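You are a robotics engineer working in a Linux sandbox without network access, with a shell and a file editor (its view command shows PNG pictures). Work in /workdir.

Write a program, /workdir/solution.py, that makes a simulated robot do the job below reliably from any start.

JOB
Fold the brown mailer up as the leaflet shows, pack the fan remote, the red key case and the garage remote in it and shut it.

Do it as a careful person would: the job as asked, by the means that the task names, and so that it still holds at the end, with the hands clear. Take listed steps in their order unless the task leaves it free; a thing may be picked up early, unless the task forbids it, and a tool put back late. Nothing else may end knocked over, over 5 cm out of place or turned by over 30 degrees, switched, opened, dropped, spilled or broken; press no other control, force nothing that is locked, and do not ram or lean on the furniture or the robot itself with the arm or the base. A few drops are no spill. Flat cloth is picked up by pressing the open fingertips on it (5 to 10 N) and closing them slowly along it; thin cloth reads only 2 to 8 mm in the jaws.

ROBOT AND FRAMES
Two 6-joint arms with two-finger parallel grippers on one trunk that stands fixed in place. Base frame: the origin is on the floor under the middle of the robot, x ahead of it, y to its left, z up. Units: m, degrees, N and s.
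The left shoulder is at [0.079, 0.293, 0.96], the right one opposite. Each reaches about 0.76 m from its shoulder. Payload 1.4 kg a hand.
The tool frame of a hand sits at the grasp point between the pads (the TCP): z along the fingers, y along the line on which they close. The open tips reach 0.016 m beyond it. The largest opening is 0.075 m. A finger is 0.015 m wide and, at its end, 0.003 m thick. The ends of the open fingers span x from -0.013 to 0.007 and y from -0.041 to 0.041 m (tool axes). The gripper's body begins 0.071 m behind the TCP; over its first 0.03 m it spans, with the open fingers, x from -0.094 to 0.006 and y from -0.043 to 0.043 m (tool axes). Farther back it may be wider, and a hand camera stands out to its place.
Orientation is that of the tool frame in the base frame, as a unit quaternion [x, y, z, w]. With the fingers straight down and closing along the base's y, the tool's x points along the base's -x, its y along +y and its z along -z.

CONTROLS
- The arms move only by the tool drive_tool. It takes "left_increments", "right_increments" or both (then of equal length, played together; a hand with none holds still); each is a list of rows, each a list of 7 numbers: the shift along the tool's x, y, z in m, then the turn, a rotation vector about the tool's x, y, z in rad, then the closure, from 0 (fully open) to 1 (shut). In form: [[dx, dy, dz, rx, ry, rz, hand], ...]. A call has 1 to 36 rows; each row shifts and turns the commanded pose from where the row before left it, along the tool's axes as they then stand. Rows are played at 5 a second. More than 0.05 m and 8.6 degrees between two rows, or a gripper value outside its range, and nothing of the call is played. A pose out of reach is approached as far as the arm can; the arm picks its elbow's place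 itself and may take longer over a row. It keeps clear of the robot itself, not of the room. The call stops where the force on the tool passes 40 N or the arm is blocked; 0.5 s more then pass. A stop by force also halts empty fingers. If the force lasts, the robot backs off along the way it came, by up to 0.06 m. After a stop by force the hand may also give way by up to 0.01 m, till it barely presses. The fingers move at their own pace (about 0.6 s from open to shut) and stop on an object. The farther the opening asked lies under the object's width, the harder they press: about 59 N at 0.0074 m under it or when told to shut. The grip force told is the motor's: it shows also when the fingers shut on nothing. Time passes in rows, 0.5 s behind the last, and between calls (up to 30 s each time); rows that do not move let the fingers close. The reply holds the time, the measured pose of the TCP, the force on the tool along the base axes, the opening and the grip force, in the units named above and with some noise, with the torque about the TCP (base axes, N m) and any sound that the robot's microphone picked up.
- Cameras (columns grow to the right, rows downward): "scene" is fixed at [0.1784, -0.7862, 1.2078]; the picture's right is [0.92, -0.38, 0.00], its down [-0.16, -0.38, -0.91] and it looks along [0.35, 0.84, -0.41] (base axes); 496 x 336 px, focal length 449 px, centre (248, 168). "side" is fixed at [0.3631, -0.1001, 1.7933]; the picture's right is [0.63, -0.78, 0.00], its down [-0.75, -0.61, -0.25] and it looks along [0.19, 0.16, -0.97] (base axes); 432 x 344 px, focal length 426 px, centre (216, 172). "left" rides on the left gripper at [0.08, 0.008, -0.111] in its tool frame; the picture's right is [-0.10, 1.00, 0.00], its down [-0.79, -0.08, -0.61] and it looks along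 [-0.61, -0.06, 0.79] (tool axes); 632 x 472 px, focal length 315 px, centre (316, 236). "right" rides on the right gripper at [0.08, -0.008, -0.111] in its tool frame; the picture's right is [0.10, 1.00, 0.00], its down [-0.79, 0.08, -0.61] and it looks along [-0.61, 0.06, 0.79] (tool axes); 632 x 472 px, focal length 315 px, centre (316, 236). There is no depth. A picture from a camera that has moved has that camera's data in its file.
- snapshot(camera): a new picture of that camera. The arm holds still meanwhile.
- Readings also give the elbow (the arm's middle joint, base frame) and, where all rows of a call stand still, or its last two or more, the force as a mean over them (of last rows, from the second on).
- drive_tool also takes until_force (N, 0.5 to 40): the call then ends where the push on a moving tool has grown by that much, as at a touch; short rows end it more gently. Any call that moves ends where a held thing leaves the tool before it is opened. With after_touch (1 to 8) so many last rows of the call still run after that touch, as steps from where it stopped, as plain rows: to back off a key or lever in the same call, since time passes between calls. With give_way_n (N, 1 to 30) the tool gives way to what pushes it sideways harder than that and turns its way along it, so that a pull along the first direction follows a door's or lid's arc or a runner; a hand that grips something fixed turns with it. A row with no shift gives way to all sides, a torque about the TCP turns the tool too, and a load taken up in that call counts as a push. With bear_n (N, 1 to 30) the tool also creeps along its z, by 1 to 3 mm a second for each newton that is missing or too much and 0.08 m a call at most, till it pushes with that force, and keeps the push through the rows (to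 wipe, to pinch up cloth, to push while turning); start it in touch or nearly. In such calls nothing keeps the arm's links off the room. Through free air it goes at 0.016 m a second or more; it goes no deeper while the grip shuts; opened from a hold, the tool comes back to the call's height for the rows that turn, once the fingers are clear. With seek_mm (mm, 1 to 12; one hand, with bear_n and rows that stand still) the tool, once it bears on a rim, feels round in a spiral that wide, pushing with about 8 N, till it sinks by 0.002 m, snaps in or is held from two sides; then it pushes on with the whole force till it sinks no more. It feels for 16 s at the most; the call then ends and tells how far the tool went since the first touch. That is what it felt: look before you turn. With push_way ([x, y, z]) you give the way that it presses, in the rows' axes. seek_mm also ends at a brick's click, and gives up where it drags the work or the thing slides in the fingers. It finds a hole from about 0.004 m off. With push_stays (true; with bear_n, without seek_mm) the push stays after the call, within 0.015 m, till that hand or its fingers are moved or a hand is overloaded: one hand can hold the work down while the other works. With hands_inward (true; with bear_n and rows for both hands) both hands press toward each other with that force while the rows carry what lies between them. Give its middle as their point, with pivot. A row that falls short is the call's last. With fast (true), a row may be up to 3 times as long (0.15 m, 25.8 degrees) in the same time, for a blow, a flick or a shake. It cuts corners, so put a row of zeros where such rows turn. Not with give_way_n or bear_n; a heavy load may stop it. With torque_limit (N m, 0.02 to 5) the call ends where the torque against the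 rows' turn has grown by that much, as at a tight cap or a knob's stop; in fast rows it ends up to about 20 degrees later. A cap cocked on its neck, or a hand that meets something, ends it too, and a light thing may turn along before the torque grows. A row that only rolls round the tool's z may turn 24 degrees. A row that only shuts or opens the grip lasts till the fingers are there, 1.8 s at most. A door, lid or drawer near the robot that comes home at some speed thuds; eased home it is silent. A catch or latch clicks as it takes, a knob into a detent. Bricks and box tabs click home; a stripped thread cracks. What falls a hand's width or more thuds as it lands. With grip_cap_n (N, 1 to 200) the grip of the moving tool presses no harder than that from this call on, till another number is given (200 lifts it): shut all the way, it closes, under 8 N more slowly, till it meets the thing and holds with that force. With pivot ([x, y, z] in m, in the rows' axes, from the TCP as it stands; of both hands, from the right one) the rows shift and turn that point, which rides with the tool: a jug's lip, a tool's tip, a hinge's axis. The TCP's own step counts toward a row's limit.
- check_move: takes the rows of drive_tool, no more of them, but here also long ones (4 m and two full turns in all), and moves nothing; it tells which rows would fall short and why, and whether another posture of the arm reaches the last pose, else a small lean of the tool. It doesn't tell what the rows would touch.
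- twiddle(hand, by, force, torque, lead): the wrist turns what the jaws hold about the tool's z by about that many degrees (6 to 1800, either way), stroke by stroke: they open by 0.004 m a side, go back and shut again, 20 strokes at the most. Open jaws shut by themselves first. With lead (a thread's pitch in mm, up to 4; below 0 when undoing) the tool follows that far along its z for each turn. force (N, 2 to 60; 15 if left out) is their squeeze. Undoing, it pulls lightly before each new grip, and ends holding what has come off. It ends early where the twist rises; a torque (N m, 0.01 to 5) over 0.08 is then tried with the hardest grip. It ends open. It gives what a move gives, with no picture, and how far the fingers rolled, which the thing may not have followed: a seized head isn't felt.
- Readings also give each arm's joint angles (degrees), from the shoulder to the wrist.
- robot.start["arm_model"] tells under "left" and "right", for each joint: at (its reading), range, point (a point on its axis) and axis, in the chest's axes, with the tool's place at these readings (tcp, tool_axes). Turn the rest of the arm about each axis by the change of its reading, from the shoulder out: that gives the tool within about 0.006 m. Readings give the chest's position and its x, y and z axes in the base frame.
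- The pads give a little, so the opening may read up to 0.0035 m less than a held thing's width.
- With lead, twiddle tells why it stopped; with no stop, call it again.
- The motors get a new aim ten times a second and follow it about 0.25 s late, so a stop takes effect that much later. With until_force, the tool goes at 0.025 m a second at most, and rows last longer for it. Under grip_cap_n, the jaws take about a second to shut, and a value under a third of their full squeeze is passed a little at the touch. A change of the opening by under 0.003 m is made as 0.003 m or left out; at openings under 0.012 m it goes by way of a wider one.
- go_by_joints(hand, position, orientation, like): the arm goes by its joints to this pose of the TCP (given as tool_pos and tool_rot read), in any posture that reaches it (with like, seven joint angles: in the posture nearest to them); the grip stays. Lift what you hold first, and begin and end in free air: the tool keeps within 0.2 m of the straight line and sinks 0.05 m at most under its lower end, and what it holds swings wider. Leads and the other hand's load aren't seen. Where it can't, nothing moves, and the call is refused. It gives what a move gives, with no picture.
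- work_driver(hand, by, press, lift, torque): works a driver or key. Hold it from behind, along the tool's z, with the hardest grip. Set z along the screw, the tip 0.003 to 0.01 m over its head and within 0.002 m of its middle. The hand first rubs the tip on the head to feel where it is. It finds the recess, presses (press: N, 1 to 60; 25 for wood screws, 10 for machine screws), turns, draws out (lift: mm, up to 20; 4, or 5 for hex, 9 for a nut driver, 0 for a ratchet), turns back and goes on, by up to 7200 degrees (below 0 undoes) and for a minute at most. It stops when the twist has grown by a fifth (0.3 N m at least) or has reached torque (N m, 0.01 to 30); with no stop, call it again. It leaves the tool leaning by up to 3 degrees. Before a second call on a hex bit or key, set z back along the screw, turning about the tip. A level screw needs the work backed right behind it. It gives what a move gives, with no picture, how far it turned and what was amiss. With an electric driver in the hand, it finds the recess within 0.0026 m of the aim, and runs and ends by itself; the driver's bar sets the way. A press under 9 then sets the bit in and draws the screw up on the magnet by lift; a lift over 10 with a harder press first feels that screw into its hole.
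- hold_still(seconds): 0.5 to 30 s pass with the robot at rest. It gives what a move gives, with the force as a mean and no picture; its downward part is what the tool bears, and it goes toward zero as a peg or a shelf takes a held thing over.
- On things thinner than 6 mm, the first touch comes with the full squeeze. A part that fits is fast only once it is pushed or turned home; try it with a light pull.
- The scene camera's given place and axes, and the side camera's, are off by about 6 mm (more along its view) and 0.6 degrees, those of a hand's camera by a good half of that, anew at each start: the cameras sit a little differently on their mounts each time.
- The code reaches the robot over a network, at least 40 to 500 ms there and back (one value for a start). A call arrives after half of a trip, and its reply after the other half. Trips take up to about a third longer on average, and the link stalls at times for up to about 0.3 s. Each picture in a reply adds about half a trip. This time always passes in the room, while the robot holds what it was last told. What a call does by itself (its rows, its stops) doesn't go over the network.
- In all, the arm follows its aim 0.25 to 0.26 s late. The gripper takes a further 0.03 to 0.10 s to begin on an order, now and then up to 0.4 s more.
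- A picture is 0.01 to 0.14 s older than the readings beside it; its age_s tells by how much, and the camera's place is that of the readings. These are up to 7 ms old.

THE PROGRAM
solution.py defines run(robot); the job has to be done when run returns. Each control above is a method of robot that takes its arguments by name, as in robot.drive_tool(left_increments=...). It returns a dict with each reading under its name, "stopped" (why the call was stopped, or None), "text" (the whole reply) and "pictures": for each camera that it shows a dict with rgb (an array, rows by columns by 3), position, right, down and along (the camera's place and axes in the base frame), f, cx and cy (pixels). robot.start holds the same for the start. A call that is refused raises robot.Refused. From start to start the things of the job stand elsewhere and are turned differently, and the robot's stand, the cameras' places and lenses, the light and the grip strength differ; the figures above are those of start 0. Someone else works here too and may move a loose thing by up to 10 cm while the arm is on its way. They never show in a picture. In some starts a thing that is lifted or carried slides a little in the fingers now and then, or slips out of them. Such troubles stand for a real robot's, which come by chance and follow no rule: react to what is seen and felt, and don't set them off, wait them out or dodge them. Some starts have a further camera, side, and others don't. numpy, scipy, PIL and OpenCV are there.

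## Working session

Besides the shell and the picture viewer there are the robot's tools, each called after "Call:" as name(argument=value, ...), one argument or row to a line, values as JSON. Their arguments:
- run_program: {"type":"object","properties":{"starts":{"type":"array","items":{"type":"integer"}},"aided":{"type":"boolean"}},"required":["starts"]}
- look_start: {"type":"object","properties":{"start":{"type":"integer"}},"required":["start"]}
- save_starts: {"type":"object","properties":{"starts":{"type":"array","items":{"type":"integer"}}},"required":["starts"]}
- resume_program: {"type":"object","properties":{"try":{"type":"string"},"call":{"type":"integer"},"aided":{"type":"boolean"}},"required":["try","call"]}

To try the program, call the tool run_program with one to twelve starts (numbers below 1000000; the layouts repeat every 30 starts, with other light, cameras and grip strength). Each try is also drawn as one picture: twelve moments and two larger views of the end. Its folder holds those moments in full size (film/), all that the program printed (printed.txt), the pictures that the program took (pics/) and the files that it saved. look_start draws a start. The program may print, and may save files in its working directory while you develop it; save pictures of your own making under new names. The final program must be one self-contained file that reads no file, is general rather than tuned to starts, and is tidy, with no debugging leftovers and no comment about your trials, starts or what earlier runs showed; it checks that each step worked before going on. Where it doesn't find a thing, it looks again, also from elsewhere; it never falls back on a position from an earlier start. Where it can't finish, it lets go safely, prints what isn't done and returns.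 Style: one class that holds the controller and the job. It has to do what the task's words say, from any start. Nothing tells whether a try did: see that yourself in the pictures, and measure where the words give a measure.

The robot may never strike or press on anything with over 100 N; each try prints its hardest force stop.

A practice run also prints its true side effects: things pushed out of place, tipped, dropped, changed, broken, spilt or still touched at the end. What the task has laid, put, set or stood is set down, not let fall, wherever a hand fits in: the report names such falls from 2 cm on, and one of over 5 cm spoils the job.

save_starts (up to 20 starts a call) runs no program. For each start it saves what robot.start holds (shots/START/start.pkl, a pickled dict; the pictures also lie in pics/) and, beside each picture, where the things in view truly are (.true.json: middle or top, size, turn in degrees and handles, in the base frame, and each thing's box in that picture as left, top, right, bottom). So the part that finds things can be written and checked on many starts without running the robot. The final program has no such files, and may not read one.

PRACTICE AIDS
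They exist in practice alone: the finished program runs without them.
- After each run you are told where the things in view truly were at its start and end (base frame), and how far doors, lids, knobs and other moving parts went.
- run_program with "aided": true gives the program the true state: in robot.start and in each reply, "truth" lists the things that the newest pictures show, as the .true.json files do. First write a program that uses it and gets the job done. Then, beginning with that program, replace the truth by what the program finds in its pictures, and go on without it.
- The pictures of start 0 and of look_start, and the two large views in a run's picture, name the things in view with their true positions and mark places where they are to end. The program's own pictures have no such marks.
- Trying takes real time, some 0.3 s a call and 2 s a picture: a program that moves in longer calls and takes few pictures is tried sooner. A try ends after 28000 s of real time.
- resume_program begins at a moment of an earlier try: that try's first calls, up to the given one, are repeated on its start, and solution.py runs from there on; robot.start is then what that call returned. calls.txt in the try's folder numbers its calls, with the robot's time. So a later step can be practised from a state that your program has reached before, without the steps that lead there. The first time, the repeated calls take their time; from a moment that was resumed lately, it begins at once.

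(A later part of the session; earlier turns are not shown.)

View /workdir/v/scenes0.png

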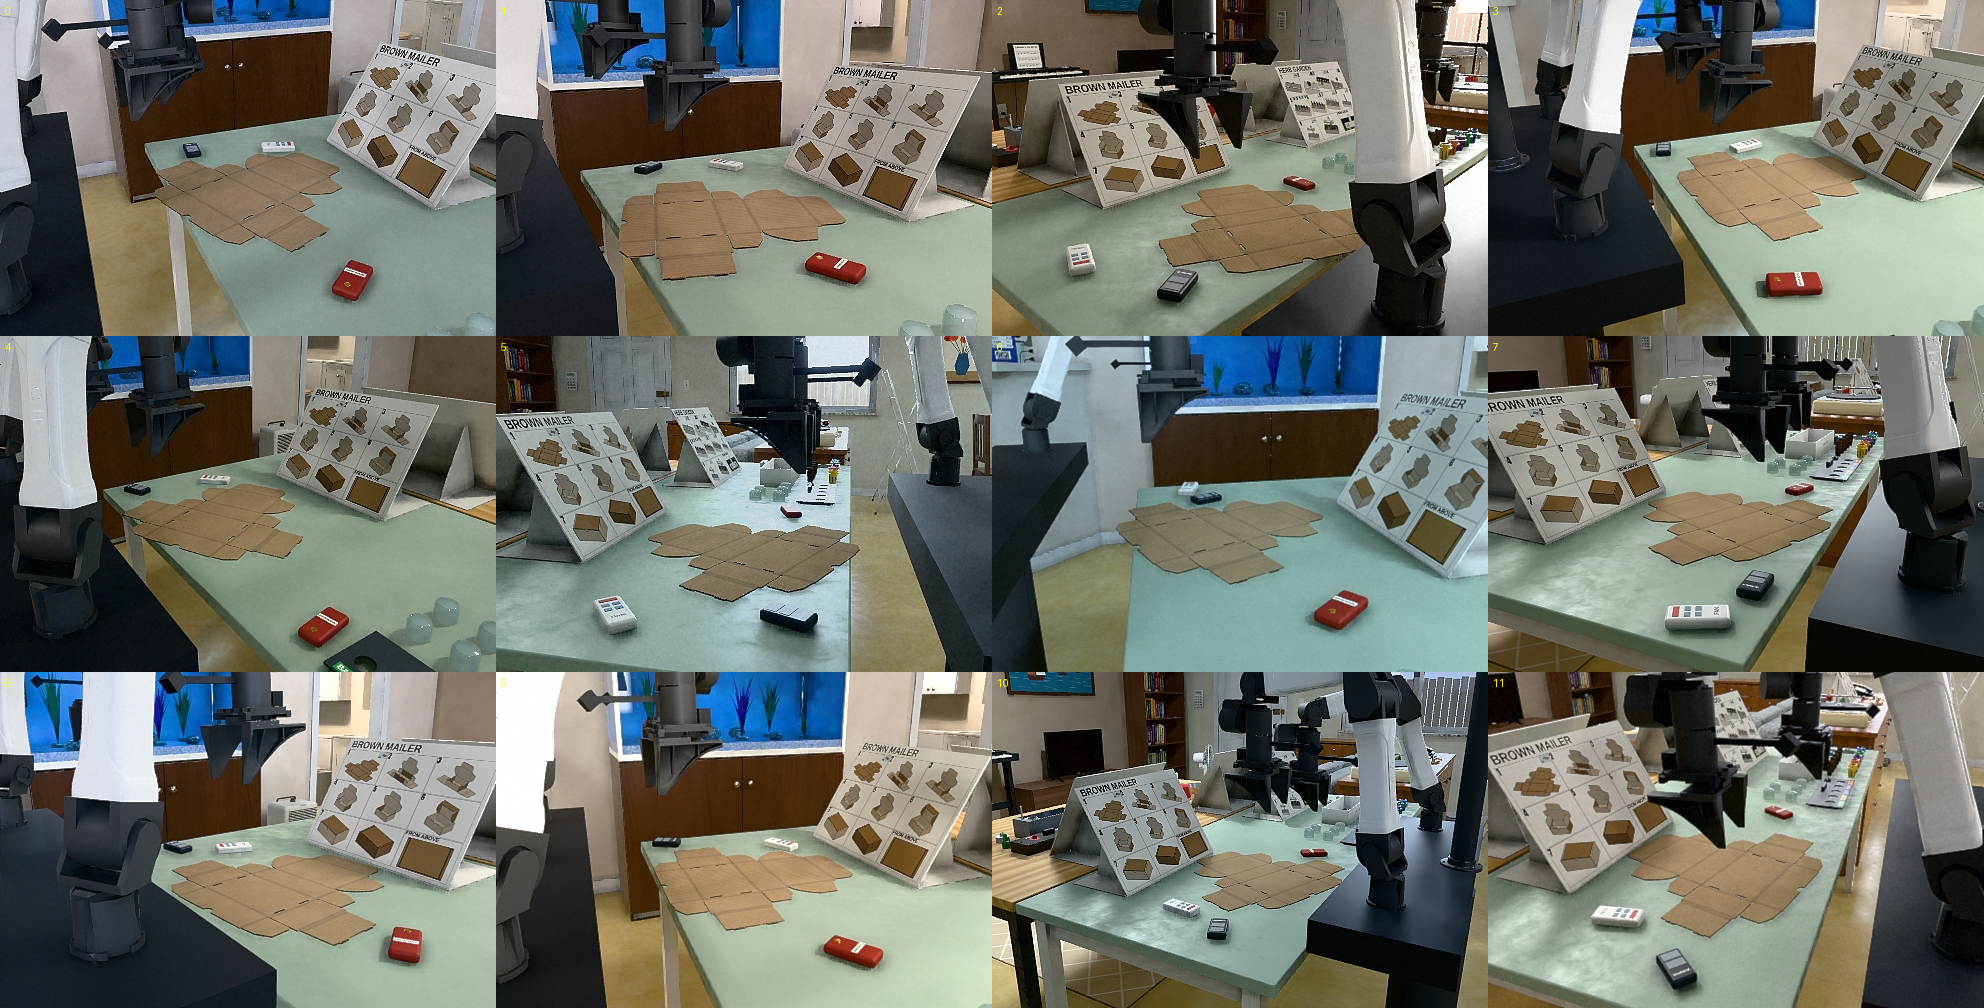

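```bash
cd /workdir; python3 -c "
from PIL import Image, ImageDraw
import os
for part in range(2):
    W=Image.new('RGB',(400*5,318*3))
    for i in range(15):
        s=part*15+i
        f=f'shots/{s}/pics/000_side.png'
        if not os.path.exists(f): f=f'shots/{s}/pics/000_scene.png'
        im=Image.open(f).convert('RGB').resize((400,318))
        ImageDraw.Draw(im).text((5,5),str(s),fill=(255,255,0))
        W.paste(im,((i%5)*400,(i//5)*318))
    W.save(f'v/sides{part}.png')
"
python3 - <<'E'
import json,glob,pickle
for s in range(20,30):
    T={}
    for f in glob.glob(f'/workdir/shots/{s}/pics/*.true.json'):
        for t in json.load(open(f))['things']: T[t['name']]=t
    d=pickle.load(open(f'/workdir/shots/{s}/start.pkl','rb'))
    m=T['brown mailer']
    print(s,list(d['pictures']),m['centre'],m['yaw'])
    print('    ',[(k,v['centre'][:2],v['yaw']) for k,v in T.items() if 'mailer' not in k])
E
```

```text
20 ['scene', 'right', 'left', 'side'] [0.418, -0.063, 0.741] -95.0
     [('fan remote', [0.643, 0.132], -57.0), ('red key case', [0.62, -0.278], -96.0), ('garage remote', [0.522, 0.255], 23.0)]
21 ['scene', 'right', 'left', 'side'] [0.451, 0.114, 0.741] -163.0
     [('fan remote', [0.439, 0.337], -47.0), ('red key case', [0.33, -0.227], 147.0), ('garage remote', [0.306, 0.405], 35.0)]
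22 ['scene', 'right', 'left', 'side'] [0.387, -0.089, 0.741] -38.0
     [('fan remote', [0.509, 0.263], -73.0), ('red key case', [0.531, -0.324], -44.0), ('garage remote', [0.368, 0.348], 141.0)]
23 ['scene', 'right', 'left', 'side'] [0.328, -0.022, 0.741] -85.0
     [('fan remote', [0.474, 0.376], -97.0), ('red key case', [0.285, -0.339], -145.0), ('garage remote', [0.281, 0.281], 52.0)]
24 ['scene', 'right', 'left', 'side'] [0.47, 0.014, 0.741] -96.0
     [('fan remote', [0.613, 0.219], 117.0), ('red key case', [0.372, -0.477], -64.0), ('garage remote', [0.474, 0.296], -74.0)]
25 ['scene', 'right', 'left', 'side'] [0.446, -0.046, 0.741] -104.0
     [('fan remote', [0.596, 0.232], -14.0), ('red key case', [0.601, -0.35], 57.0), ('garage remote', [0.491, 0.277], -178.0)]
26 ['scene', 'right', 'left', 'side'] [0.459, 0.017, 0.741] -96.0
     [('fan remote', [0.595, 0.283], 73.0), ('red key case', [0.685, -0.278], -153.0), ('garage remote', [0.657, 0.203], 99.0)]
27 ['scene', 'right', 'left', 'side'] [0.402, 0.173, 0.741] -119.0
     [('fan remote', [0.585, 0.322], 4.0), ('red key case', [0.379, -0.214], 9.0), ('garage remote', [0.311, 0.407], 123.0)]
28 ['scene', 'right', 'left', 'side'] [0.35, 0.031, 0.741] -62.0
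     [('fan remote', [0.505, 0.317], 8.0), ('red key case', [0.316, -0.241], 162.0), ('garage remote', [0.369, 0.29], -138.0)]
29 ['scene', 'right', 'left', 'side'] [0.484, 0.112, 0.741] -131.0
     [('fan remote', [0.677, 0.207], 141.0), ('red key case', [0.399, -0.327], -169.0), ('garage remote', [0.449, 0.332], -107.0)]
```

View /workdir/v/sides0.png

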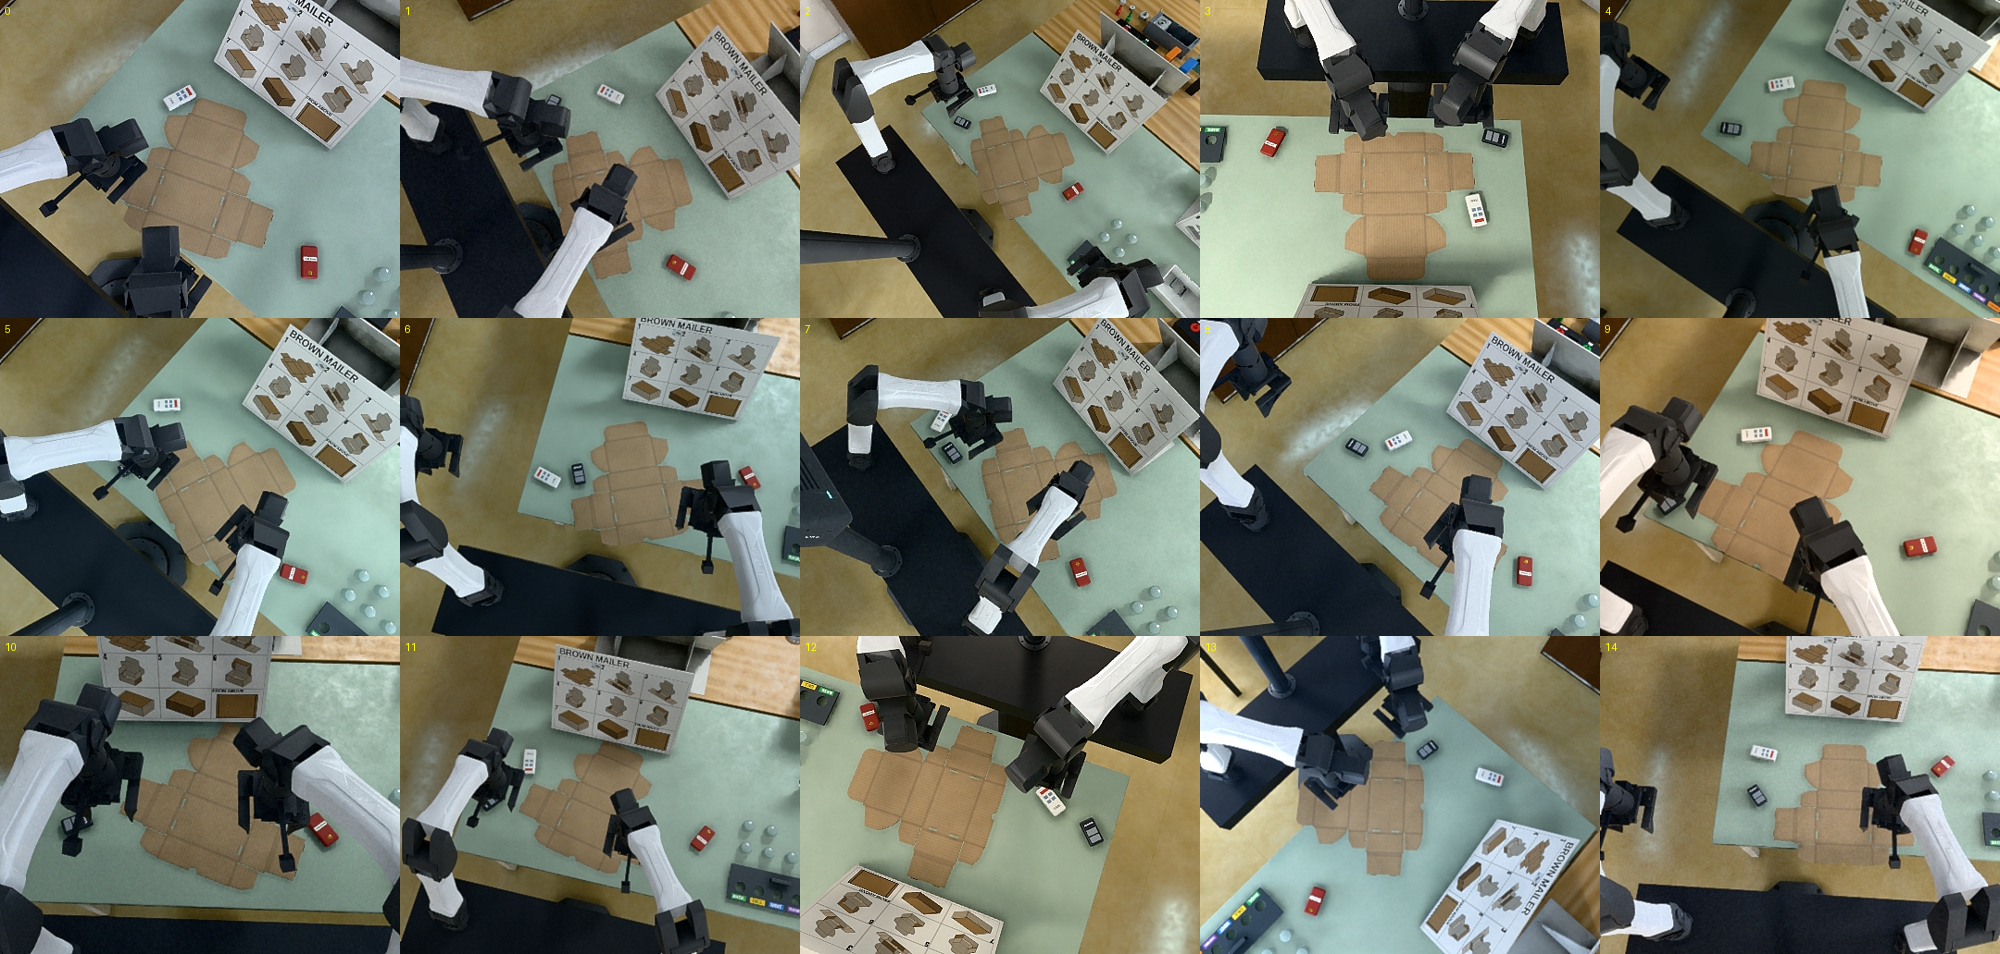

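View /workdir/v/sides1.png

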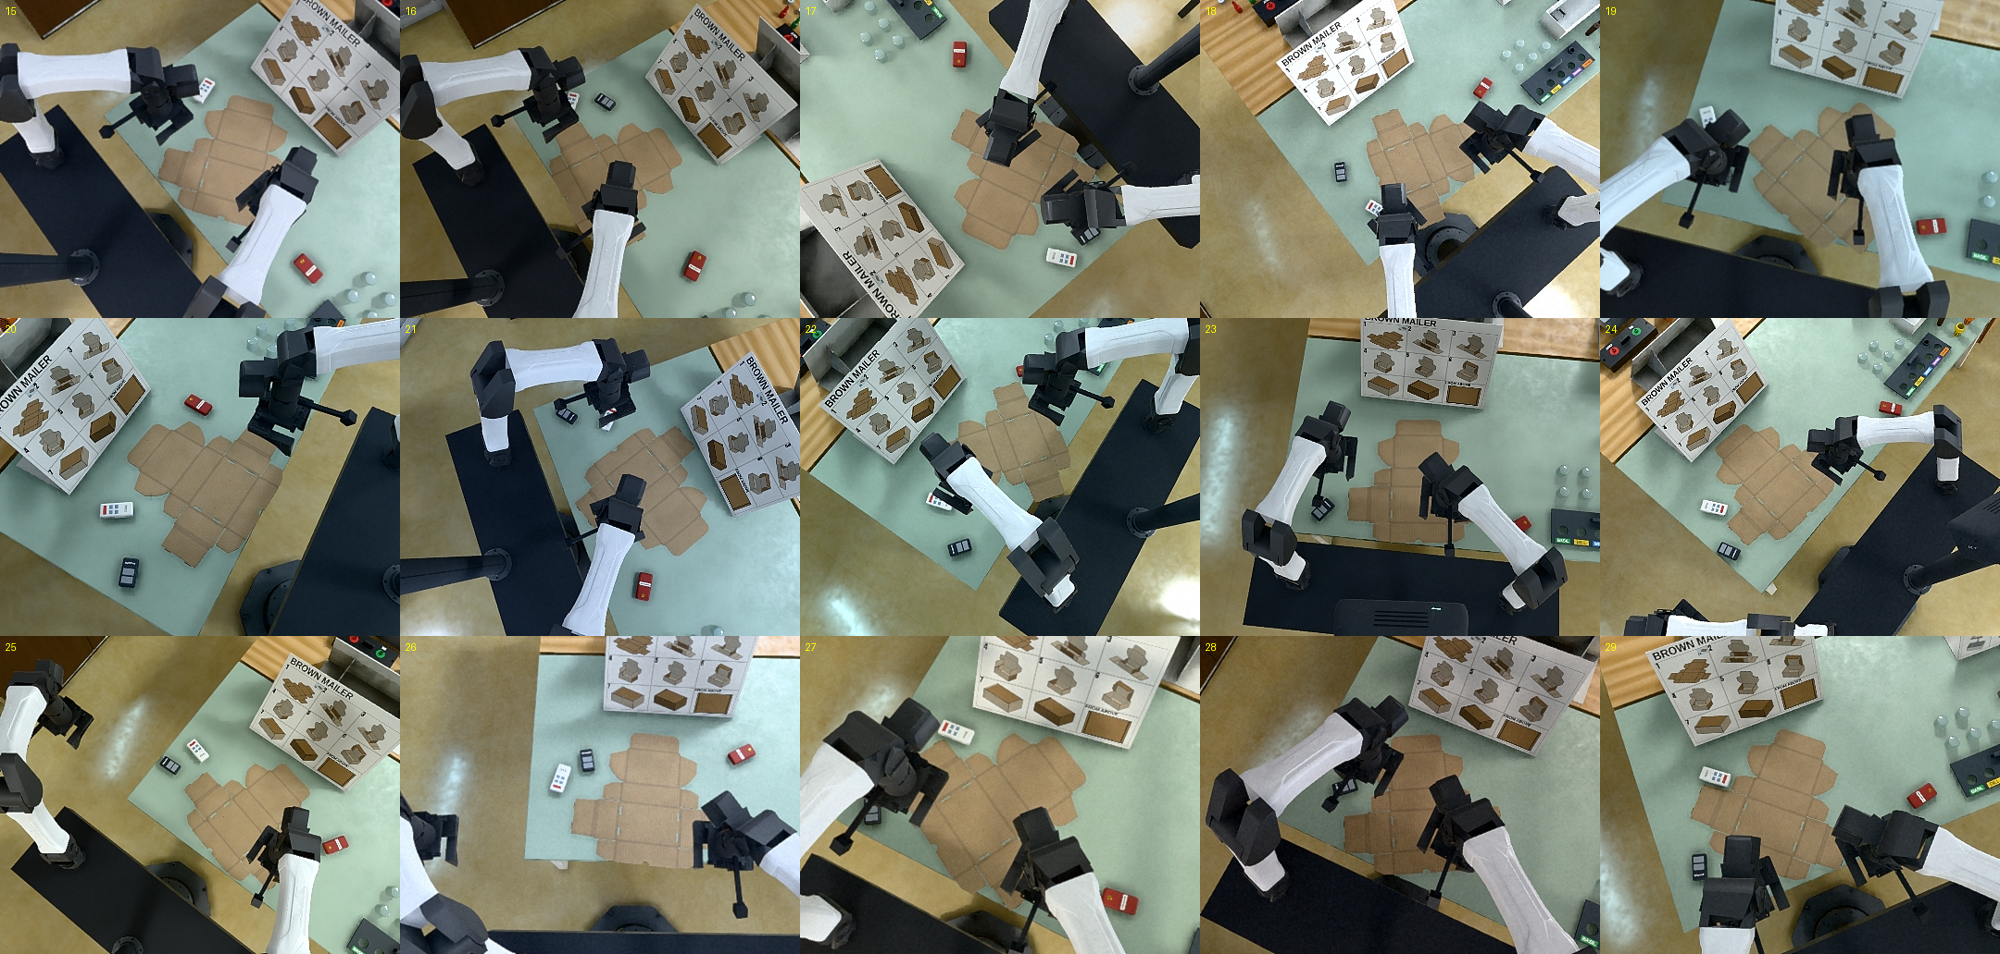

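```bash
cd /workdir; python3 - <<'E'
import json,glob,pickle,numpy as np,collections
acc=collections.defaultdict(lambda: collections.defaultdict(list))
ex={}
for s in range(30):
    T={}
    for f in glob.glob(f'/workdir/shots/{s}/pics/*.true.json'):
        for t in json.load(open(f))['things']: T[t['name']]=t
    m=T['brown mailer']; a=np.radians(m['yaw']); c=np.array(m['centre']); c[2]=0.74
    R=np.array([[np.cos(a),-np.sin(a),0],[np.sin(a),np.cos(a),0],[0,0,1]])
    for k,t in T.items():
        ex[k]=t
        if 'mailer' in k:
            for key in ['centre','pivot','top']:
                if key in t: acc[k][key].append(R.T@(np.array(t[key])-c))
            if 'axis' in t: acc[k]['axis'].append(R.T@np.array(t['axis'])/1000)
            if 'handles' in t: acc[k]['h'].append(R.T@(np.array(t['handles'][0])-c))
for k in sorted(acc):
    print(k,{key:(np.round(np.mean(v,0)*1000,1).tolist()) for key,v in acc[k].items()},len(list(acc[k].values())[0]),ex[k].get('shut_open'))
print([k for k in ex if 'mailer' not in k])
E
```

```text
brown mailer {'centre': [0.0, 0.0, 1.0]} 30 None
brown mailer back wall {'centre': [-0.2, 90.8, 1.0], 'pivot': [-0.1, 59.1, 1.0], 'axis': [1.0, 0.0, 0.0]} 25 [90.0, 0.0]
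brown mailer front wall {'centre': [-0.1, -90.1, 1.0], 'pivot': [0.0, -58.9, 1.0], 'axis': [-1.0, -0.0, 0.0]} 29 [90.0, 0.0]
brown mailer inside {'top': [-0.1, 4.1, 3.0]} 30 None
brown mailer left back ear {'centre': [-116.5, 88.8, 1.0], 'pivot': [-90.1, 91.3, 1.0], 'axis': [-0.0, 1.0, 0.0], 'h': [-137.1, 85.1, 1.0]} 15 [90.0, 0.0]
brown mailer left front ear {'centre': [-116.3, -89.2, 1.0], 'pivot': [-90.0, -91.2, 1.0], 'axis': [-0.0, 1.0, 0.0], 'h': [-136.9, -85.3, 1.0]} 27 [90.0, 0.0]
brown mailer left inner wall {'centre': [-194.3, 0.1, 1.0], 'pivot': [-163.3, 0.1, 1.0], 'axis': [-0.0, 1.0, 0.0], 'h': [-217.6, 0.2, 1.0]} 14 [90.0, 0.0]
brown mailer left lid wing {'centre': [-105.5, 180.2, 1.0], 'pivot': [-82.1, 177.8, 1.0], 'axis': [0.0, 1.0, 0.0], 'h': [-128.1, 192.4, 1.0]} 7 [90.0, 0.0]
brown mailer left outer wall {'centre': [-125.1, -0.0, 1.0], 'pivot': [-93.4, 0.1, 1.0], 'axis': [-0.0, 1.0, 0.0]} 27 [90.0, 0.0]
brown mailer left wall top {'centre': [-160.0, 0.0, 1.0], 'pivot': [-156.4, 0.1, 1.0], 'axis': [-0.0, 1.0, 0.0]} 24 [90.0, 0.0]
brown mailer lid {'centre': [-0.1, 179.5, 1.0], 'pivot': [0.1, 121.9, 1.0], 'axis': [1.0, 0.0, 0.0]} 7 [90.0, 0.0]
brown mailer right back ear {'centre': [116.2, 89.4, 1.0], 'pivot': [89.7, 91.4, 1.0], 'axis': [0.0, -1.0, 0.0], 'h': [136.8, 85.5, 1.0]} 23 [90.0, 0.0]
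brown mailer right front ear {'centre': [116.1, -89.0, 1.0], 'pivot': [89.8, -91.1, 1.0], 'axis': [0.0, -1.0, 0.0], 'h': [136.8, -85.1, 1.0]} 29 [90.0, 0.0]
brown mailer right inner wall {'centre': [194.1, 0.2, 1.0], 'pivot': [163.0, 0.3, 1.0], 'axis': [0.0, -1.0, 0.0], 'h': [217.3, 0.3, 1.0]} 26 [90.0, 0.0]
brown mailer right lid wing {'centre': [105.0, 180.4, 1.0], 'pivot': [81.7, 177.8, 1.0], 'axis': [0.0, -1.0, 0.0], 'h': [127.5, 192.5, 1.0]} 13 [90.0, 0.0]
brown mailer right outer wall {'centre': [124.9, 0.2, 1.0], 'pivot': [93.1, 0.1, 1.0], 'axis': [0.0, -1.0, 0.0]} 29 [90.0, 0.0]
brown mailer right wall top {'centre': [159.8, 0.3, 1.0], 'pivot': [156.2, 0.2, 1.0], 'axis': [0.0, -1.0, 0.0]} 27 [90.0, 0.0]
brown mailer tuck flap {'centre': [-0.3, 264.6, 1.0], 'pivot': [-0.5, 236.5, 1.0], 'axis': [1.0, 0.0, 0.0], 'h': [-0.2, 284.5, 1.0]} 4 [90.0, 0.0]
['fan remote', 'red key case', 'garage remote', 'herb garden deck', 'pod dome']
```

```bash
cd /workdir
cat > solution.py <<'E'
import numpy as np, time, pickle
from scipy.spatial.transform import Rotation as Rot
def pose(r,h):
    T=np.eye(4); T[:3,:3]=Rot.from_quat(r[h+'_tool_rot']).as_matrix(); T[:3,3]=r[h+'_tool_pos']; return T
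def rows(A,B,g,n=None):
    D=np.linalg.inv(A)@B; rv=Rot.from_matrix(D[:3,:3]).as_rotvec()
    n=n or int(max(np.linalg.norm(D[:3,3])/0.03,np.linalg.norm(rv)/0.13))+1
    out=[];P=np.eye(4)
    for i in range(1,n+1):
        Q=np.eye(4);Q[:3,:3]=Rot.from_rotvec(rv*i/n).as_matrix();Q[:3,3]=D[:3,3]*i/n
        d=np.linalg.inv(P)@Q;P=Q
        out.append(list(d[:3,3])+list(Rot.from_matrix(d[:3,:3]).as_rotvec())+[g])
    return out
def run(robot):
    r=robot.start
    print(list(r)); print(r.get('truth'))
    def show(r,t0):
        print(round(time.time()-t0,2),list(r['pictures']),r['t'],r['left_tool_pos'],r['left_tool_rot'],r['left_force'],r['left_grip_width'],r['stopped'])
    for i in range(3):
        t0=time.time();r=robot.drive_tool(left_increments=[[0,0,0,0,0,0,0]]);show(r,t0)
    print(r['text']);print(list(r)); print(r.get('truth'))
    for i in range(6):
        t0=time.time();r=robot.drive_tool(left_increments=[[-0.002,0,0,0,0,0,0]]);show(r,t0)
    for i in range(6):
        t0=time.time();r=robot.drive_tool(left_increments=[[0.002,0,0,0,0,0,0]]);show(r,t0)
    for i in range(4):
        t0=time.time();r=robot.drive_tool(left_increments=[[0,0,0.01,0,0,0,0]]);show(r,t0)
    for i in range(4):
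        t0=time.time();r=robot.drive_tool(left_increments=[[0,0,-0.01,0,0,0,0]]);show(r,t0)
    A=pose(r,'left');B=A.copy();B[:3,3]=[0.68,0.12,0.98]
    B[:3,:3]=Rot.from_euler('y',-25,degrees=True).as_matrix()@A[:3,:3]
    print(robot.check_move(left_increments=rows(A,B,0))['text'])
    t0=time.time();r=robot.drive_tool(left_increments=rows(A,B,0));show(r,t0)
    t0=time.time();r=robot.snapshot(camera='left');show(r,t0);print(r['text']);print(r.get('truth'))
    t0=time.time();r=robot.snapshot(camera='scene');show(r,t0)
    t0=time.time();r=robot.drive_tool(left_increments=rows(B,A,1));show(r,t0)
    t0=time.time();r=robot.snapshot(camera='left');show(r,t0)
    t0=time.time();r=robot.snapshot(camera='scene');show(r,t0)
E
```

```text
(no output)
```

Call:
run_program(
  starts=[0],
  aided=true,
)

```text
start 0: the program crashed; ended at 22 s after 26 calls; force stops 0; side effects: none; picture: runs/003_start0/film.png
truly, at the start (base frame, m): brown mailer middle [0.464, 0.022, 0.741], turned -70.0 degrees; fan remote middle [0.676, 0.229, 0.748], turned -110.0 degrees; brown mailer inside top [0.467, 0.024, 0.743], turned -70.0 degrees; red key case middle [0.539, -0.32, 0.748], turned 126.0 degrees; garage remote middle [0.455, 0.303, 0.748], turned 173.0 degrees; brown mailer left wall top middle [0.41, 0.173, 0.741], turned to 0.0 degrees (shut 90.0, open 0.0); brown mailer left inner wall middle [0.398, 0.205, 0.741], turned to 0.0 degrees (shut 90.0, open 0.0); brown mailer left front ear middle [0.34, 0.101, 0.741], turned to -0.0 degrees (shut 90.0, open 0.0); brown mailer left outer wall middle [0.421, 0.14, 0.741], turned to -0.0 degrees (shut 90.0, open 0.0); brown mailer left back ear middle [0.508, 0.162, 0.741], turned to 0.0 degrees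 (shut 90.0, open 0.0); brown mailer front wall middle [0.379, -0.008, 0.741], turned to 0.0 degrees (shut 90.0, open 0.0); brown mailer back wall middle [0.549, 0.053, 0.741], turned to -0.0 degrees (shut 90.0, open 0.0); brown mailer right front ear middle [0.419, -0.117, 0.741], turned to -0.0 degrees (shut 90.0, open 0.0); brown mailer left lid wing middle [0.597, 0.183, 0.741], turned to 0.0 degrees (shut 90.0, open 0.0); brown mailer lid middle [0.633, 0.083, 0.741], turned to -0.0 degrees (shut 90.0, open 0.0); brown mailer right outer wall middle [0.506, -0.095, 0.741], turned to -0.0 degrees (shut 90.0, open 0.0)
truly, at the end (base frame, m): brown mailer middle [0.464, 0.022, 0.741], turned -70.0 degrees; fan remote middle [0.676, 0.229, 0.748], turned -110.0 degrees; brown mailer inside top [0.467, 0.024, 0.743], turned -70.0 degrees; red key case middle [0.539, -0.32, 0.748], turned 126.0 degrees; garage remote middle [0.455, 0.303, 0.748], turned 173.0 degrees; brown mailer left back ear middle [0.508, 0.162, 0.741], turned to 0.0 degrees (shut 90.0, open 0.0); brown mailer left outer wall middle [0.421, 0.14, 0.741], turned to -0.0 degrees (shut 90.0, open 0.0); brown mailer left wall top middle [0.41, 0.173, 0.741], turned to 0.0 degrees (shut 90.0, open 0.0); brown mailer back wall middle [0.549, 0.053, 0.741], turned to -0.0 degrees (shut 90.0, open 0.0); brown mailer left lid wing middle [0.597, 0.183, 0.741], turned to 0.0 degrees (shut 90.0, open 0.0); brown mailer left inner wall middle [0.398, 0.205, 0.741], turned to 0.0 degrees (shut 90.0, open 0.0); brown mailer lid middle [0.633, 0.083, 0.741], turned to -0.0 degrees (shut 90.0, open 0.0); brown mailer left front ear middle [0.34, 0.101, 0.741], turned to -0.0 degrees (shut 90.0, open 0.0);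 brown mailer front wall middle [0.379, -0.008, 0.741], turned to 0.0 degrees (shut 90.0, open 0.0); brown mailer right front ear middle [0.419, -0.117, 0.741], turned to -0.0 degrees (shut 90.0, open 0.0); brown mailer tuck flap middle [0.713, 0.112, 0.741], turned to -0.0 degrees (shut 90.0, open 0.0)
truly, parts that move: brown mailer left wall top turns from 90 (shut) to 0 (open) degrees: 0 at the start, 0 to 0 on the way, 0 at the end; brown mailer left inner wall turns from 90 (shut) to 0 (open) degrees: 0 at the start, 0 to 0 on the way, 0 at the end; brown mailer left front ear turns from 90 (shut) to 0 (open) degrees: -0 at the start, -0 to -0 on the way, -0 at the end; brown mailer left outer wall turns from 90 (shut) to 0 (open) degrees: -0 at the start, -0 to -0 on the way, -0 at the end; brown mailer left back ear turns from 90 (shut) to 0 (open) degrees: 0 at the start, 0 to 0 on the way, 0 at the end; brown mailer front wall turns from 90 (shut) to 0 (open) degrees: 0 at the start, 0 to 0 on the way, 0 at the end; brown mailer back wall turns from 90 (shut) to 0 (open) degrees: -0 at the start, -0 to -0 on the way, -0 at the end; brown mailer right front ear turns from 90 (shut) to 0 (open) degrees: -0 at the start, -0 to -0 on the way, -0 at the end
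0.3613, 0.1689, 0.9516] [0.0, 1.0, 0.009, -0.007] [-3.7, 0.5, -1.1] 0.0749 None
0.52 [] 7.6 [0.3625, 0.1695, 0.9513] [-0.001, 1.0, 0.009, -0.007] [-3.5, 0.7, -1.2] 0.0749 None
0.51 [] 8.5 [0.3624, 0.1694, 0.9513] [0.0, 1.0, 0.009, -0.007] [-2.1, 0.2, -0.8] 0.0749 None
0.51 [] 9.3 [0.3623, 0.1691, 0.9513] [0.0, 1.0, 0.008, -0.007] [0.6, -0.8, 0.2] 0.0749 None
0.52 [] 10.2 [0.3618, 0.1684, 0.9508] [0.001, 1.0, 0.009, -0.007] [4.1, -1.7, 1.6] 0.0749 None
0.72 [] 11.0 [0.3583, 0.1701, 0.9481] [0.001, 1.0, 0.01, -0.013] [3.5, -1.5, 1.2] 0.0749 None
0.54 [] 11.9 [0.356, 0.1707, 0.9479] [0.001, 1.0, 0.011, -0.015] [3.4, -1.9, 1.3] 0.0749 None
0.52 [] 12.7 [0.3541, 0.1712, 0.9486] [0.002, 1.0, 0.011, -0.014] [5.7, -1.5, 2.0] 0.0749 None
0.53 [] 13.6 [0.353, 0.1712, 0.9394] [0.002, 1.0, 0.011, -0.015] [2.0, -0.6, 0.6] 0.0749 None
0.55 [] 14.4 [0.3533, 0.1716, 0.9296] [0.001, 1.0, 0.011, -0.012] [2.5, -0.1, 1.0] 0.0749 None
0.59 [] 15.3 [0.3537, 0.1711, 0.9222] [0.002, 1.0, 0.01, -0.009] [2.2, 0.0, 0.5] 0.0749 None
0.77 [] 16.1 [0.3545, 0.172, 0.9144] [0.0, 1.0, 0.008, -0.006] [-0.1, -0.2, 1.3] 0.0749 None
0.57 [] 17.0 [0.3505, 0.1728, 0.9175] [0.001, 1.0, 0.011, -0.014] [-2.4, 0.8, -1.8] 0.0749 None
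0.56 [] 17.8 [0.352, 0.1721, 0.9263] [0.001, 1.0, 0.011, -0.014] [-0.8, 1.3, -2.4] 0.0749 None
0.57 [] 18.7 [0.3518, 0.1723, 0.9351] [0.001, 1.0, 0.012, -0.017] [-1.1, 0.3, -2.6] 0.0749 None
0.55 [] 19.5 [0.3525, 0.172, 0.9449] [0.001, 1.0, 0.012, -0.017] [-1.8, 0.2, -2.9] 0.0749 None
left hand would fall short: row 6, 7, 8, 9, 10, 11, 12 (row 6: joint 4 at its end (1 is at the shoulder); short by 0.02 m and 1.0 degrees; no clear posture reaches the last pose from here)
1.09 [] 21.5 [0.4952, 0.1441, 0.9741] [-0.004, 0.995, 0.001, 0.095] [-3.0, 1.5, -0.5] 0.0749 None
Traceback (most recent call last):
  File "solution.py", line 34, in run
    t0=time.time();r=robot.snapshot(camera='left');show(r,t0);print(r['text']);print(r.get('truth'))
                                                   ~~~~^^^^^^
  File "solution.py", line 18, in show
    print(round(time.time()-t0,2),list(r['pictures']),r['t'],r['left_tool_pos'],r['left_tool_rot'],r['left_force'],r['left_grip_width'],r['stopped'])
                                                      ~^^^^^
KeyError: 't'
```

```bash
cd /workdir; ls -R runs/003_start0; cut -c1-700 runs/003_start0/printed.txt | head -40; cat runs/003_start0/calls.txt | head
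```

```text
runs/003_start0:
calls.txt
film
film.png
pics
printed.txt
solution.py

runs/003_start0/film:
00_0s.png
01_0s.png
02_5s.png
03_5s.png
04_10s.png
05_10s.png
06_15s.png
07_15s.png
08_21s.png
09_21s.png
10_22s.png
11_22s.png

runs/003_start0/pics:
000_left.json
000_left.png
000_right.json
000_right.png
000_scene.json
000_scene.png
000_side.json
000_side.png
030_left.json
030_left.png
['stopped', 'text', 't', 'left_tool_pos', 'left_tool_rot', 'left_force', 'left_ft_torque', 'left_grip_width', 'left_grasp_force', 'left_joint angles', 'left_elbow', 'right_tool_pos', 'right_tool_rot', 'right_force', 'right_ft_torque', 'right_grip_width', 'right_grasp_force', 'right_joint angles', 'right_elbow', 'chest position', 'chest axes', 'truth', 'pictures', 'arm_model']
[{'name': 'brown mailer', 'centre': [0.464, 0.022, 0.741], 'size': [0.186, 0.118, 0.003], 'yaw': -70.0, 'tilt': 0, 'foot_top_z': [0.74, 0.743]}, {'name': 'fan remote', 'centre': [0.676, 0.229, 0.748], 'size': [0.04, 0.088, 0.017], 'yaw': -110.0, 'tilt': 0, 'foot_top_z': [0.74, 0.757]}, {'name': 'brown mailer inside', 'top': [0.467, 0.024, 0.743], 'size': [0.142, 0.091], 'yaw': -70.0}, {'name': 'red key case', 'centre': [0.539, -0.32, 0.748], 'size': [0.042, 0.082, 0.017], 'yaw': 126.0, 'tilt': 0, 'foot_top_z': [0.74, 0.757]}, {'name': 'garage remote', 'centre': [0.455, 0.303, 0.748], 'size': [0.04, 0.072, 0.017], 'yaw': 173.0, 'tilt': 0, 'foot_top_z': [0.74, 0.757]}, {'name': 'brown mailer l
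0.55 [] 0.8 [0.3532, 0.1704, 0.9503] [0.001, 1.0, 0.01, -0.01] [-0.1, 0.2, -0.8] 0.0749 None
0.52 [] 1.7 [0.3532, 0.1704, 0.9503] [0.001, 1.0, 0.01, -0.01] [0.4, -0.5, -0.6] 0.0749 None
0.54 [] 2.5 [0.3532, 0.1704, 0.9503] [0.001, 1.0, 0.01, -0.01] [-0.7, -0.5, 0.4] 0.0749 None
t: 2.5
left_tool_pos: [0.3532, 0.1704, 0.9503]
left_tool_rot: [0.001, 1.0, 0.01, -0.01]
left_force: [-0.7, -0.5, 0.4]
left_mean force: [-0.21, 0.14, -0.06]
left_ft_torque: [0.01, -0.03, 0.03]
left_grip_width: 0.0749
left_grasp_force: 0.1
left_joint angles: [21.3, 21.2, 0.0, 86.2, 74.0, 90.6, 21.2]
left_elbow: [0.1679, 0.2579, 1.2059]
right_tool_pos: [0.2598, -0.088, 1.0077]
right_tool_rot: [-0.003, 1.0, -0.002, 0.004]
right_force: [-0.6, -0.6, 0.6]
right_mean force: [-0.2, -0.18, -0.08]
right_ft_torque: [0.04, -0.01, -0.02]
right_grip_width: 0.0749
right_grasp_force: 0.0
right_joint angles: [41.2, 11.4, 0.0, 85.7, 82.8, 90.4, 40.9]
right_elbow: [0.1141, -0.252, 1.2191]
left joints allow a turn about the tool's z of: [140.0, -100.0]
chest position: [-0.0, -0.0001, 0.96]
chest axes: [[1.0, 0.0, 0.0], [0.0, 1.0, 0.0], [0.0, 0.0, 1.0]]
['stopped', 'text', 't', 'left_tool_pos', 'left_tool_rot', 'left_force', 'left_mean force', 'left_ft_torque', 'left_grip_width', 'left_grasp_force', 'left_joint angles', 'left_elbow', 'right_tool_pos', 'right_tool_rot', 'right_force', 'right_mean force', 'right_ft_torque', 'right_grip_width', 'right_grasp_force', 'right_joint angles', 'right_elbow', "left joints allow a turn about the tool's z of", 'chest position', 'chest axes', 'truth', 'pictures']
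[{'name': 'brown mailer', 'centre': [0.464, 0.022, 0.741], 'size': [0.186, 0.118, 0.003], 'yaw': -70.0, 'tilt': 0, 'foot_top_z': [0.74, 0.743]}, {'name': 'fan remote', 'centre': [0.676, 0.229, 0.748], 'size': [0.04, 0.088, 0.017], 'yaw': -110.0, 'tilt': 0, 'foot_top_z': [0.74, 0.757]}, {'name': 'brown mailer inside', 'top': [0.467, 0.024, 0.743], 'size': [0.142, 0.091], 'yaw': -70.0}, {'name': 'red key case', 'centre': [0.539, -0.32, 0.748], 'size': [0.042, 0.082, 0.017], 'yaw': 126.0, 'tilt': 0, 'foot_top_z': [0.74, 0.757]}, {'name': 'garage remote', 'centre': [0.455, 0.303, 0.748], 'size': [0.04, 0.072, 0.017], 'yaw': 173.0, 'tilt': 0, 'foot_top_z': [0.74, 0.757]}, {'name': 'brown mailer l
0.55 [] 3.4 [0.3534, 0.1706, 0.9504] [0.0, 1.0, 0.01, -0.01] [-2.7, 1.4, -0.3] 0.0749 None
0.54 [] 4.2 [0.3546, 0.1699, 0.951] [0.001, 1.0, 0.009, -0.009] [-5.8, 2.2, -2.6] 0.0749 None
0.55 [] 5.1 [0.3581, 0.1697, 0.9516] [-0.001, 1.0, 0.008, -0.007] [-3.6, 1.3, -1.9] 0.0749 None
0.98 [] 5.9 [0.3591, 0.1694, 0.951] [0.0, 1.0, 0.008, -0.007] [-3.9, 0.0, -0.2] 0.0749 None
0.54 [] 6.8 [0.3613, 0.1689, 0.9516] [0.0, 1.0, 0.009, -0.007] [-3.7, 0.5, -1.1] 0.0749 None
0.52 [] 7.6 [0.3625, 0.1695, 0.9513] [-0.001, 1.0, 0.009, -0.007] [-3.5, 0.7, -1.2] 0.0749 None
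0.51 [] 8.5 [0.3624, 0.1694, 0.9513] [0.0, 1.0, 0.009, -0.007] [-2.1, 0.2, -0.8] 0.0749 None
0.51 [] 9.3 [0.3623, 0.1691, 0.9513] [0.0, 1.0, 0.008, -0.007] [0.6, -0.8, 0.2] 0.0749 None
0.52 [] 10.2 [0.3618, 0.1684, 0.9508] [0.001, 1.0, 0.009, -0.007] [4.1, -1.7, 1.6] 0.0749 None
0.72 [] 11.0 [0.3583, 0.1701, 0.9481] [0.001, 1.0, 0.01, -0.013] [3.5, -1.5, 1.2] 0.0749 None
0.54 [] 11.9 [0.356, 0.1707, 0.9479] [0.001, 1.0, 0.011, -0.015] [3.4, -1.9, 1.3] 0.0749 None
1 0.8 s drive_tool
2 1.7 s drive_tool
3 2.5 s drive_tool
4 3.4 s drive_tool
5 4.2 s drive_tool
6 5.1 s drive_tool
7 5.9 s drive_tool
8 6.8 s drive_tool
9 7.6 s drive_tool
10 8.5 s drive_tool
```

```bash
cd /workdir; cat > kin.py <<'E'
import numpy as np
from scipy.spatial.transform import Rotation as Rot
def rotm(axis,ang):
    x,y,z=axis; c,s=np.cos(ang),np.sin(ang); C=1-c
    return np.array([[c+x*x*C,x*y*C-z*s,x*z*C+y*s],[y*x*C+z*s,c+y*y*C,y*z*C-x*s],[z*x*C-y*s,z*y*C+x*s,c+z*z*C]])
class Arm:
    J=[0,1,3,4,5,6]
    def __init__(s,m,chest):
        s.at=np.radians(m['at'])[s.J]; s.rng=np.radians(m['range'])[s.J]
        s.pt=np.array(m['point'])[s.J]+chest; ax=np.array(m['axis'])[s.J]; s.ax=ax/np.linalg.norm(ax,axis=1)[:,None]
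        s.T=np.eye(4); s.T[:3,:3]=Rot.from_matrix(np.array(m['tool_axes']).T).as_matrix(); s.T[:3,3]=np.array(m['tcp'])+chest
    def fk(s,q,full=False):
        R=np.eye(3);p=np.zeros(3);P=[];A=[]
        for i in range(6):
            P.append(R@s.pt[i]+p);A.append(R@s.ax[i])
            r=rotm(s.ax[i],q[i]-s.at[i]); p=p+R@(s.pt[i]-r@s.pt[i]); R=R@r
        T=np.eye(4);T[:3,:3]=R@s.T[:3,:3];T[:3,3]=R@s.T[:3,3]+p
        return (T,np.array(P),np.array(A)) if full else T
    def ik(s,T,q=None,it=40):
        if q is None:
            d=T[:3,3]-s.pt[0]; q=np.array([np.arctan2(d[1],d[0])*s.ax[0][2],0.9,1.4,0.8,1.57,0])
        q=np.array(q,float)
        for k in range(it):
            F,P,A=s.fk(q,True)
            e=np.r_[T[:3,3]-F[:3,3],0.2*Rot.from_matrix(T[:3,:3]@F[:3,:3].T).as_rotvec()]
            if np.linalg.norm(e)<2e-5: break
            J=np.r_[np.cross(A,F[:3,3]-P).T,0.2*A.T]
            dq=J.T@np.linalg.solve(J@J.T+1e-5*np.eye(6),e)
            q=np.clip(q+dq*min(1,0.4/np.abs(dq).max()),s.rng[:,0],s.rng[:,1])
        return q,np.linalg.norm(e)
E
python3 - <<'E'
import pickle,numpy as np
from kin import *
np.set_printoptions(precision=4,suppress=True,linewidth=150)
d=pickle.load(open('shots/0/start.pkl','rb'))
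for h in ['left','right']:
    a=Arm(d['arm_model'][h],np.array(d['chest position']))
    T,P,A=a.fk(np.radians([0,0,90,90,90,0]),True);print(T);print(P);print(A)
E
python3 -c "
from PIL import Image
im=Image.open('runs/003_start0/pics/030_left.png'); im.resize((im.width*2,im.height*2),Image.LANCZOS).save('v/a.png')"
```

```text
[[-1.      0.      0.      0.281 ]
 [ 0.      1.     -0.      0.2999]
 [-0.     -0.     -1.      1.0437]
 [ 0.      0.      0.      1.    ]]
[[0.06   0.2999 0.9191]
 [0.08   0.2999 0.96  ]
 [0.08   0.2999 1.224 ]
 [0.325  0.2999 1.284 ]
 [0.3645 0.2999 1.21  ]
 [0.325  0.2999 1.1748]]
[[ 0.      0.     -1.    ]
 [ 0.0001  1.      0.    ]
 [ 0.0001  1.      0.    ]
 [ 0.0001  1.      0.    ]
 [ 1.     -0.0001  0.    ]
 [-0.0001 -0.      1.    ]]
[[-1.     -0.0001 -0.0002  0.281 ]
 [-0.0001  1.     -0.     -0.3001]
 [ 0.0002 -0.     -1.      1.0437]
 [ 0.      0.      0.      1.    ]]
[[ 0.06   -0.3001  0.9191]
 [ 0.08   -0.3001  0.96  ]
 [ 0.08   -0.3001  1.224 ]
 [ 0.3251 -0.3001  1.284 ]
 [ 0.3645 -0.3001  1.21  ]
 [ 0.3249 -0.3001  1.1747]]
[[ 0.      0.      1.    ]
 [-0.0001  1.      0.    ]
 [-0.0001  1.     -0.    ]
 [-0.0001  1.      0.    ]
 [-1.     -0.0001  0.0002]
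 [-0.0002 -0.     -1.    ]]
```

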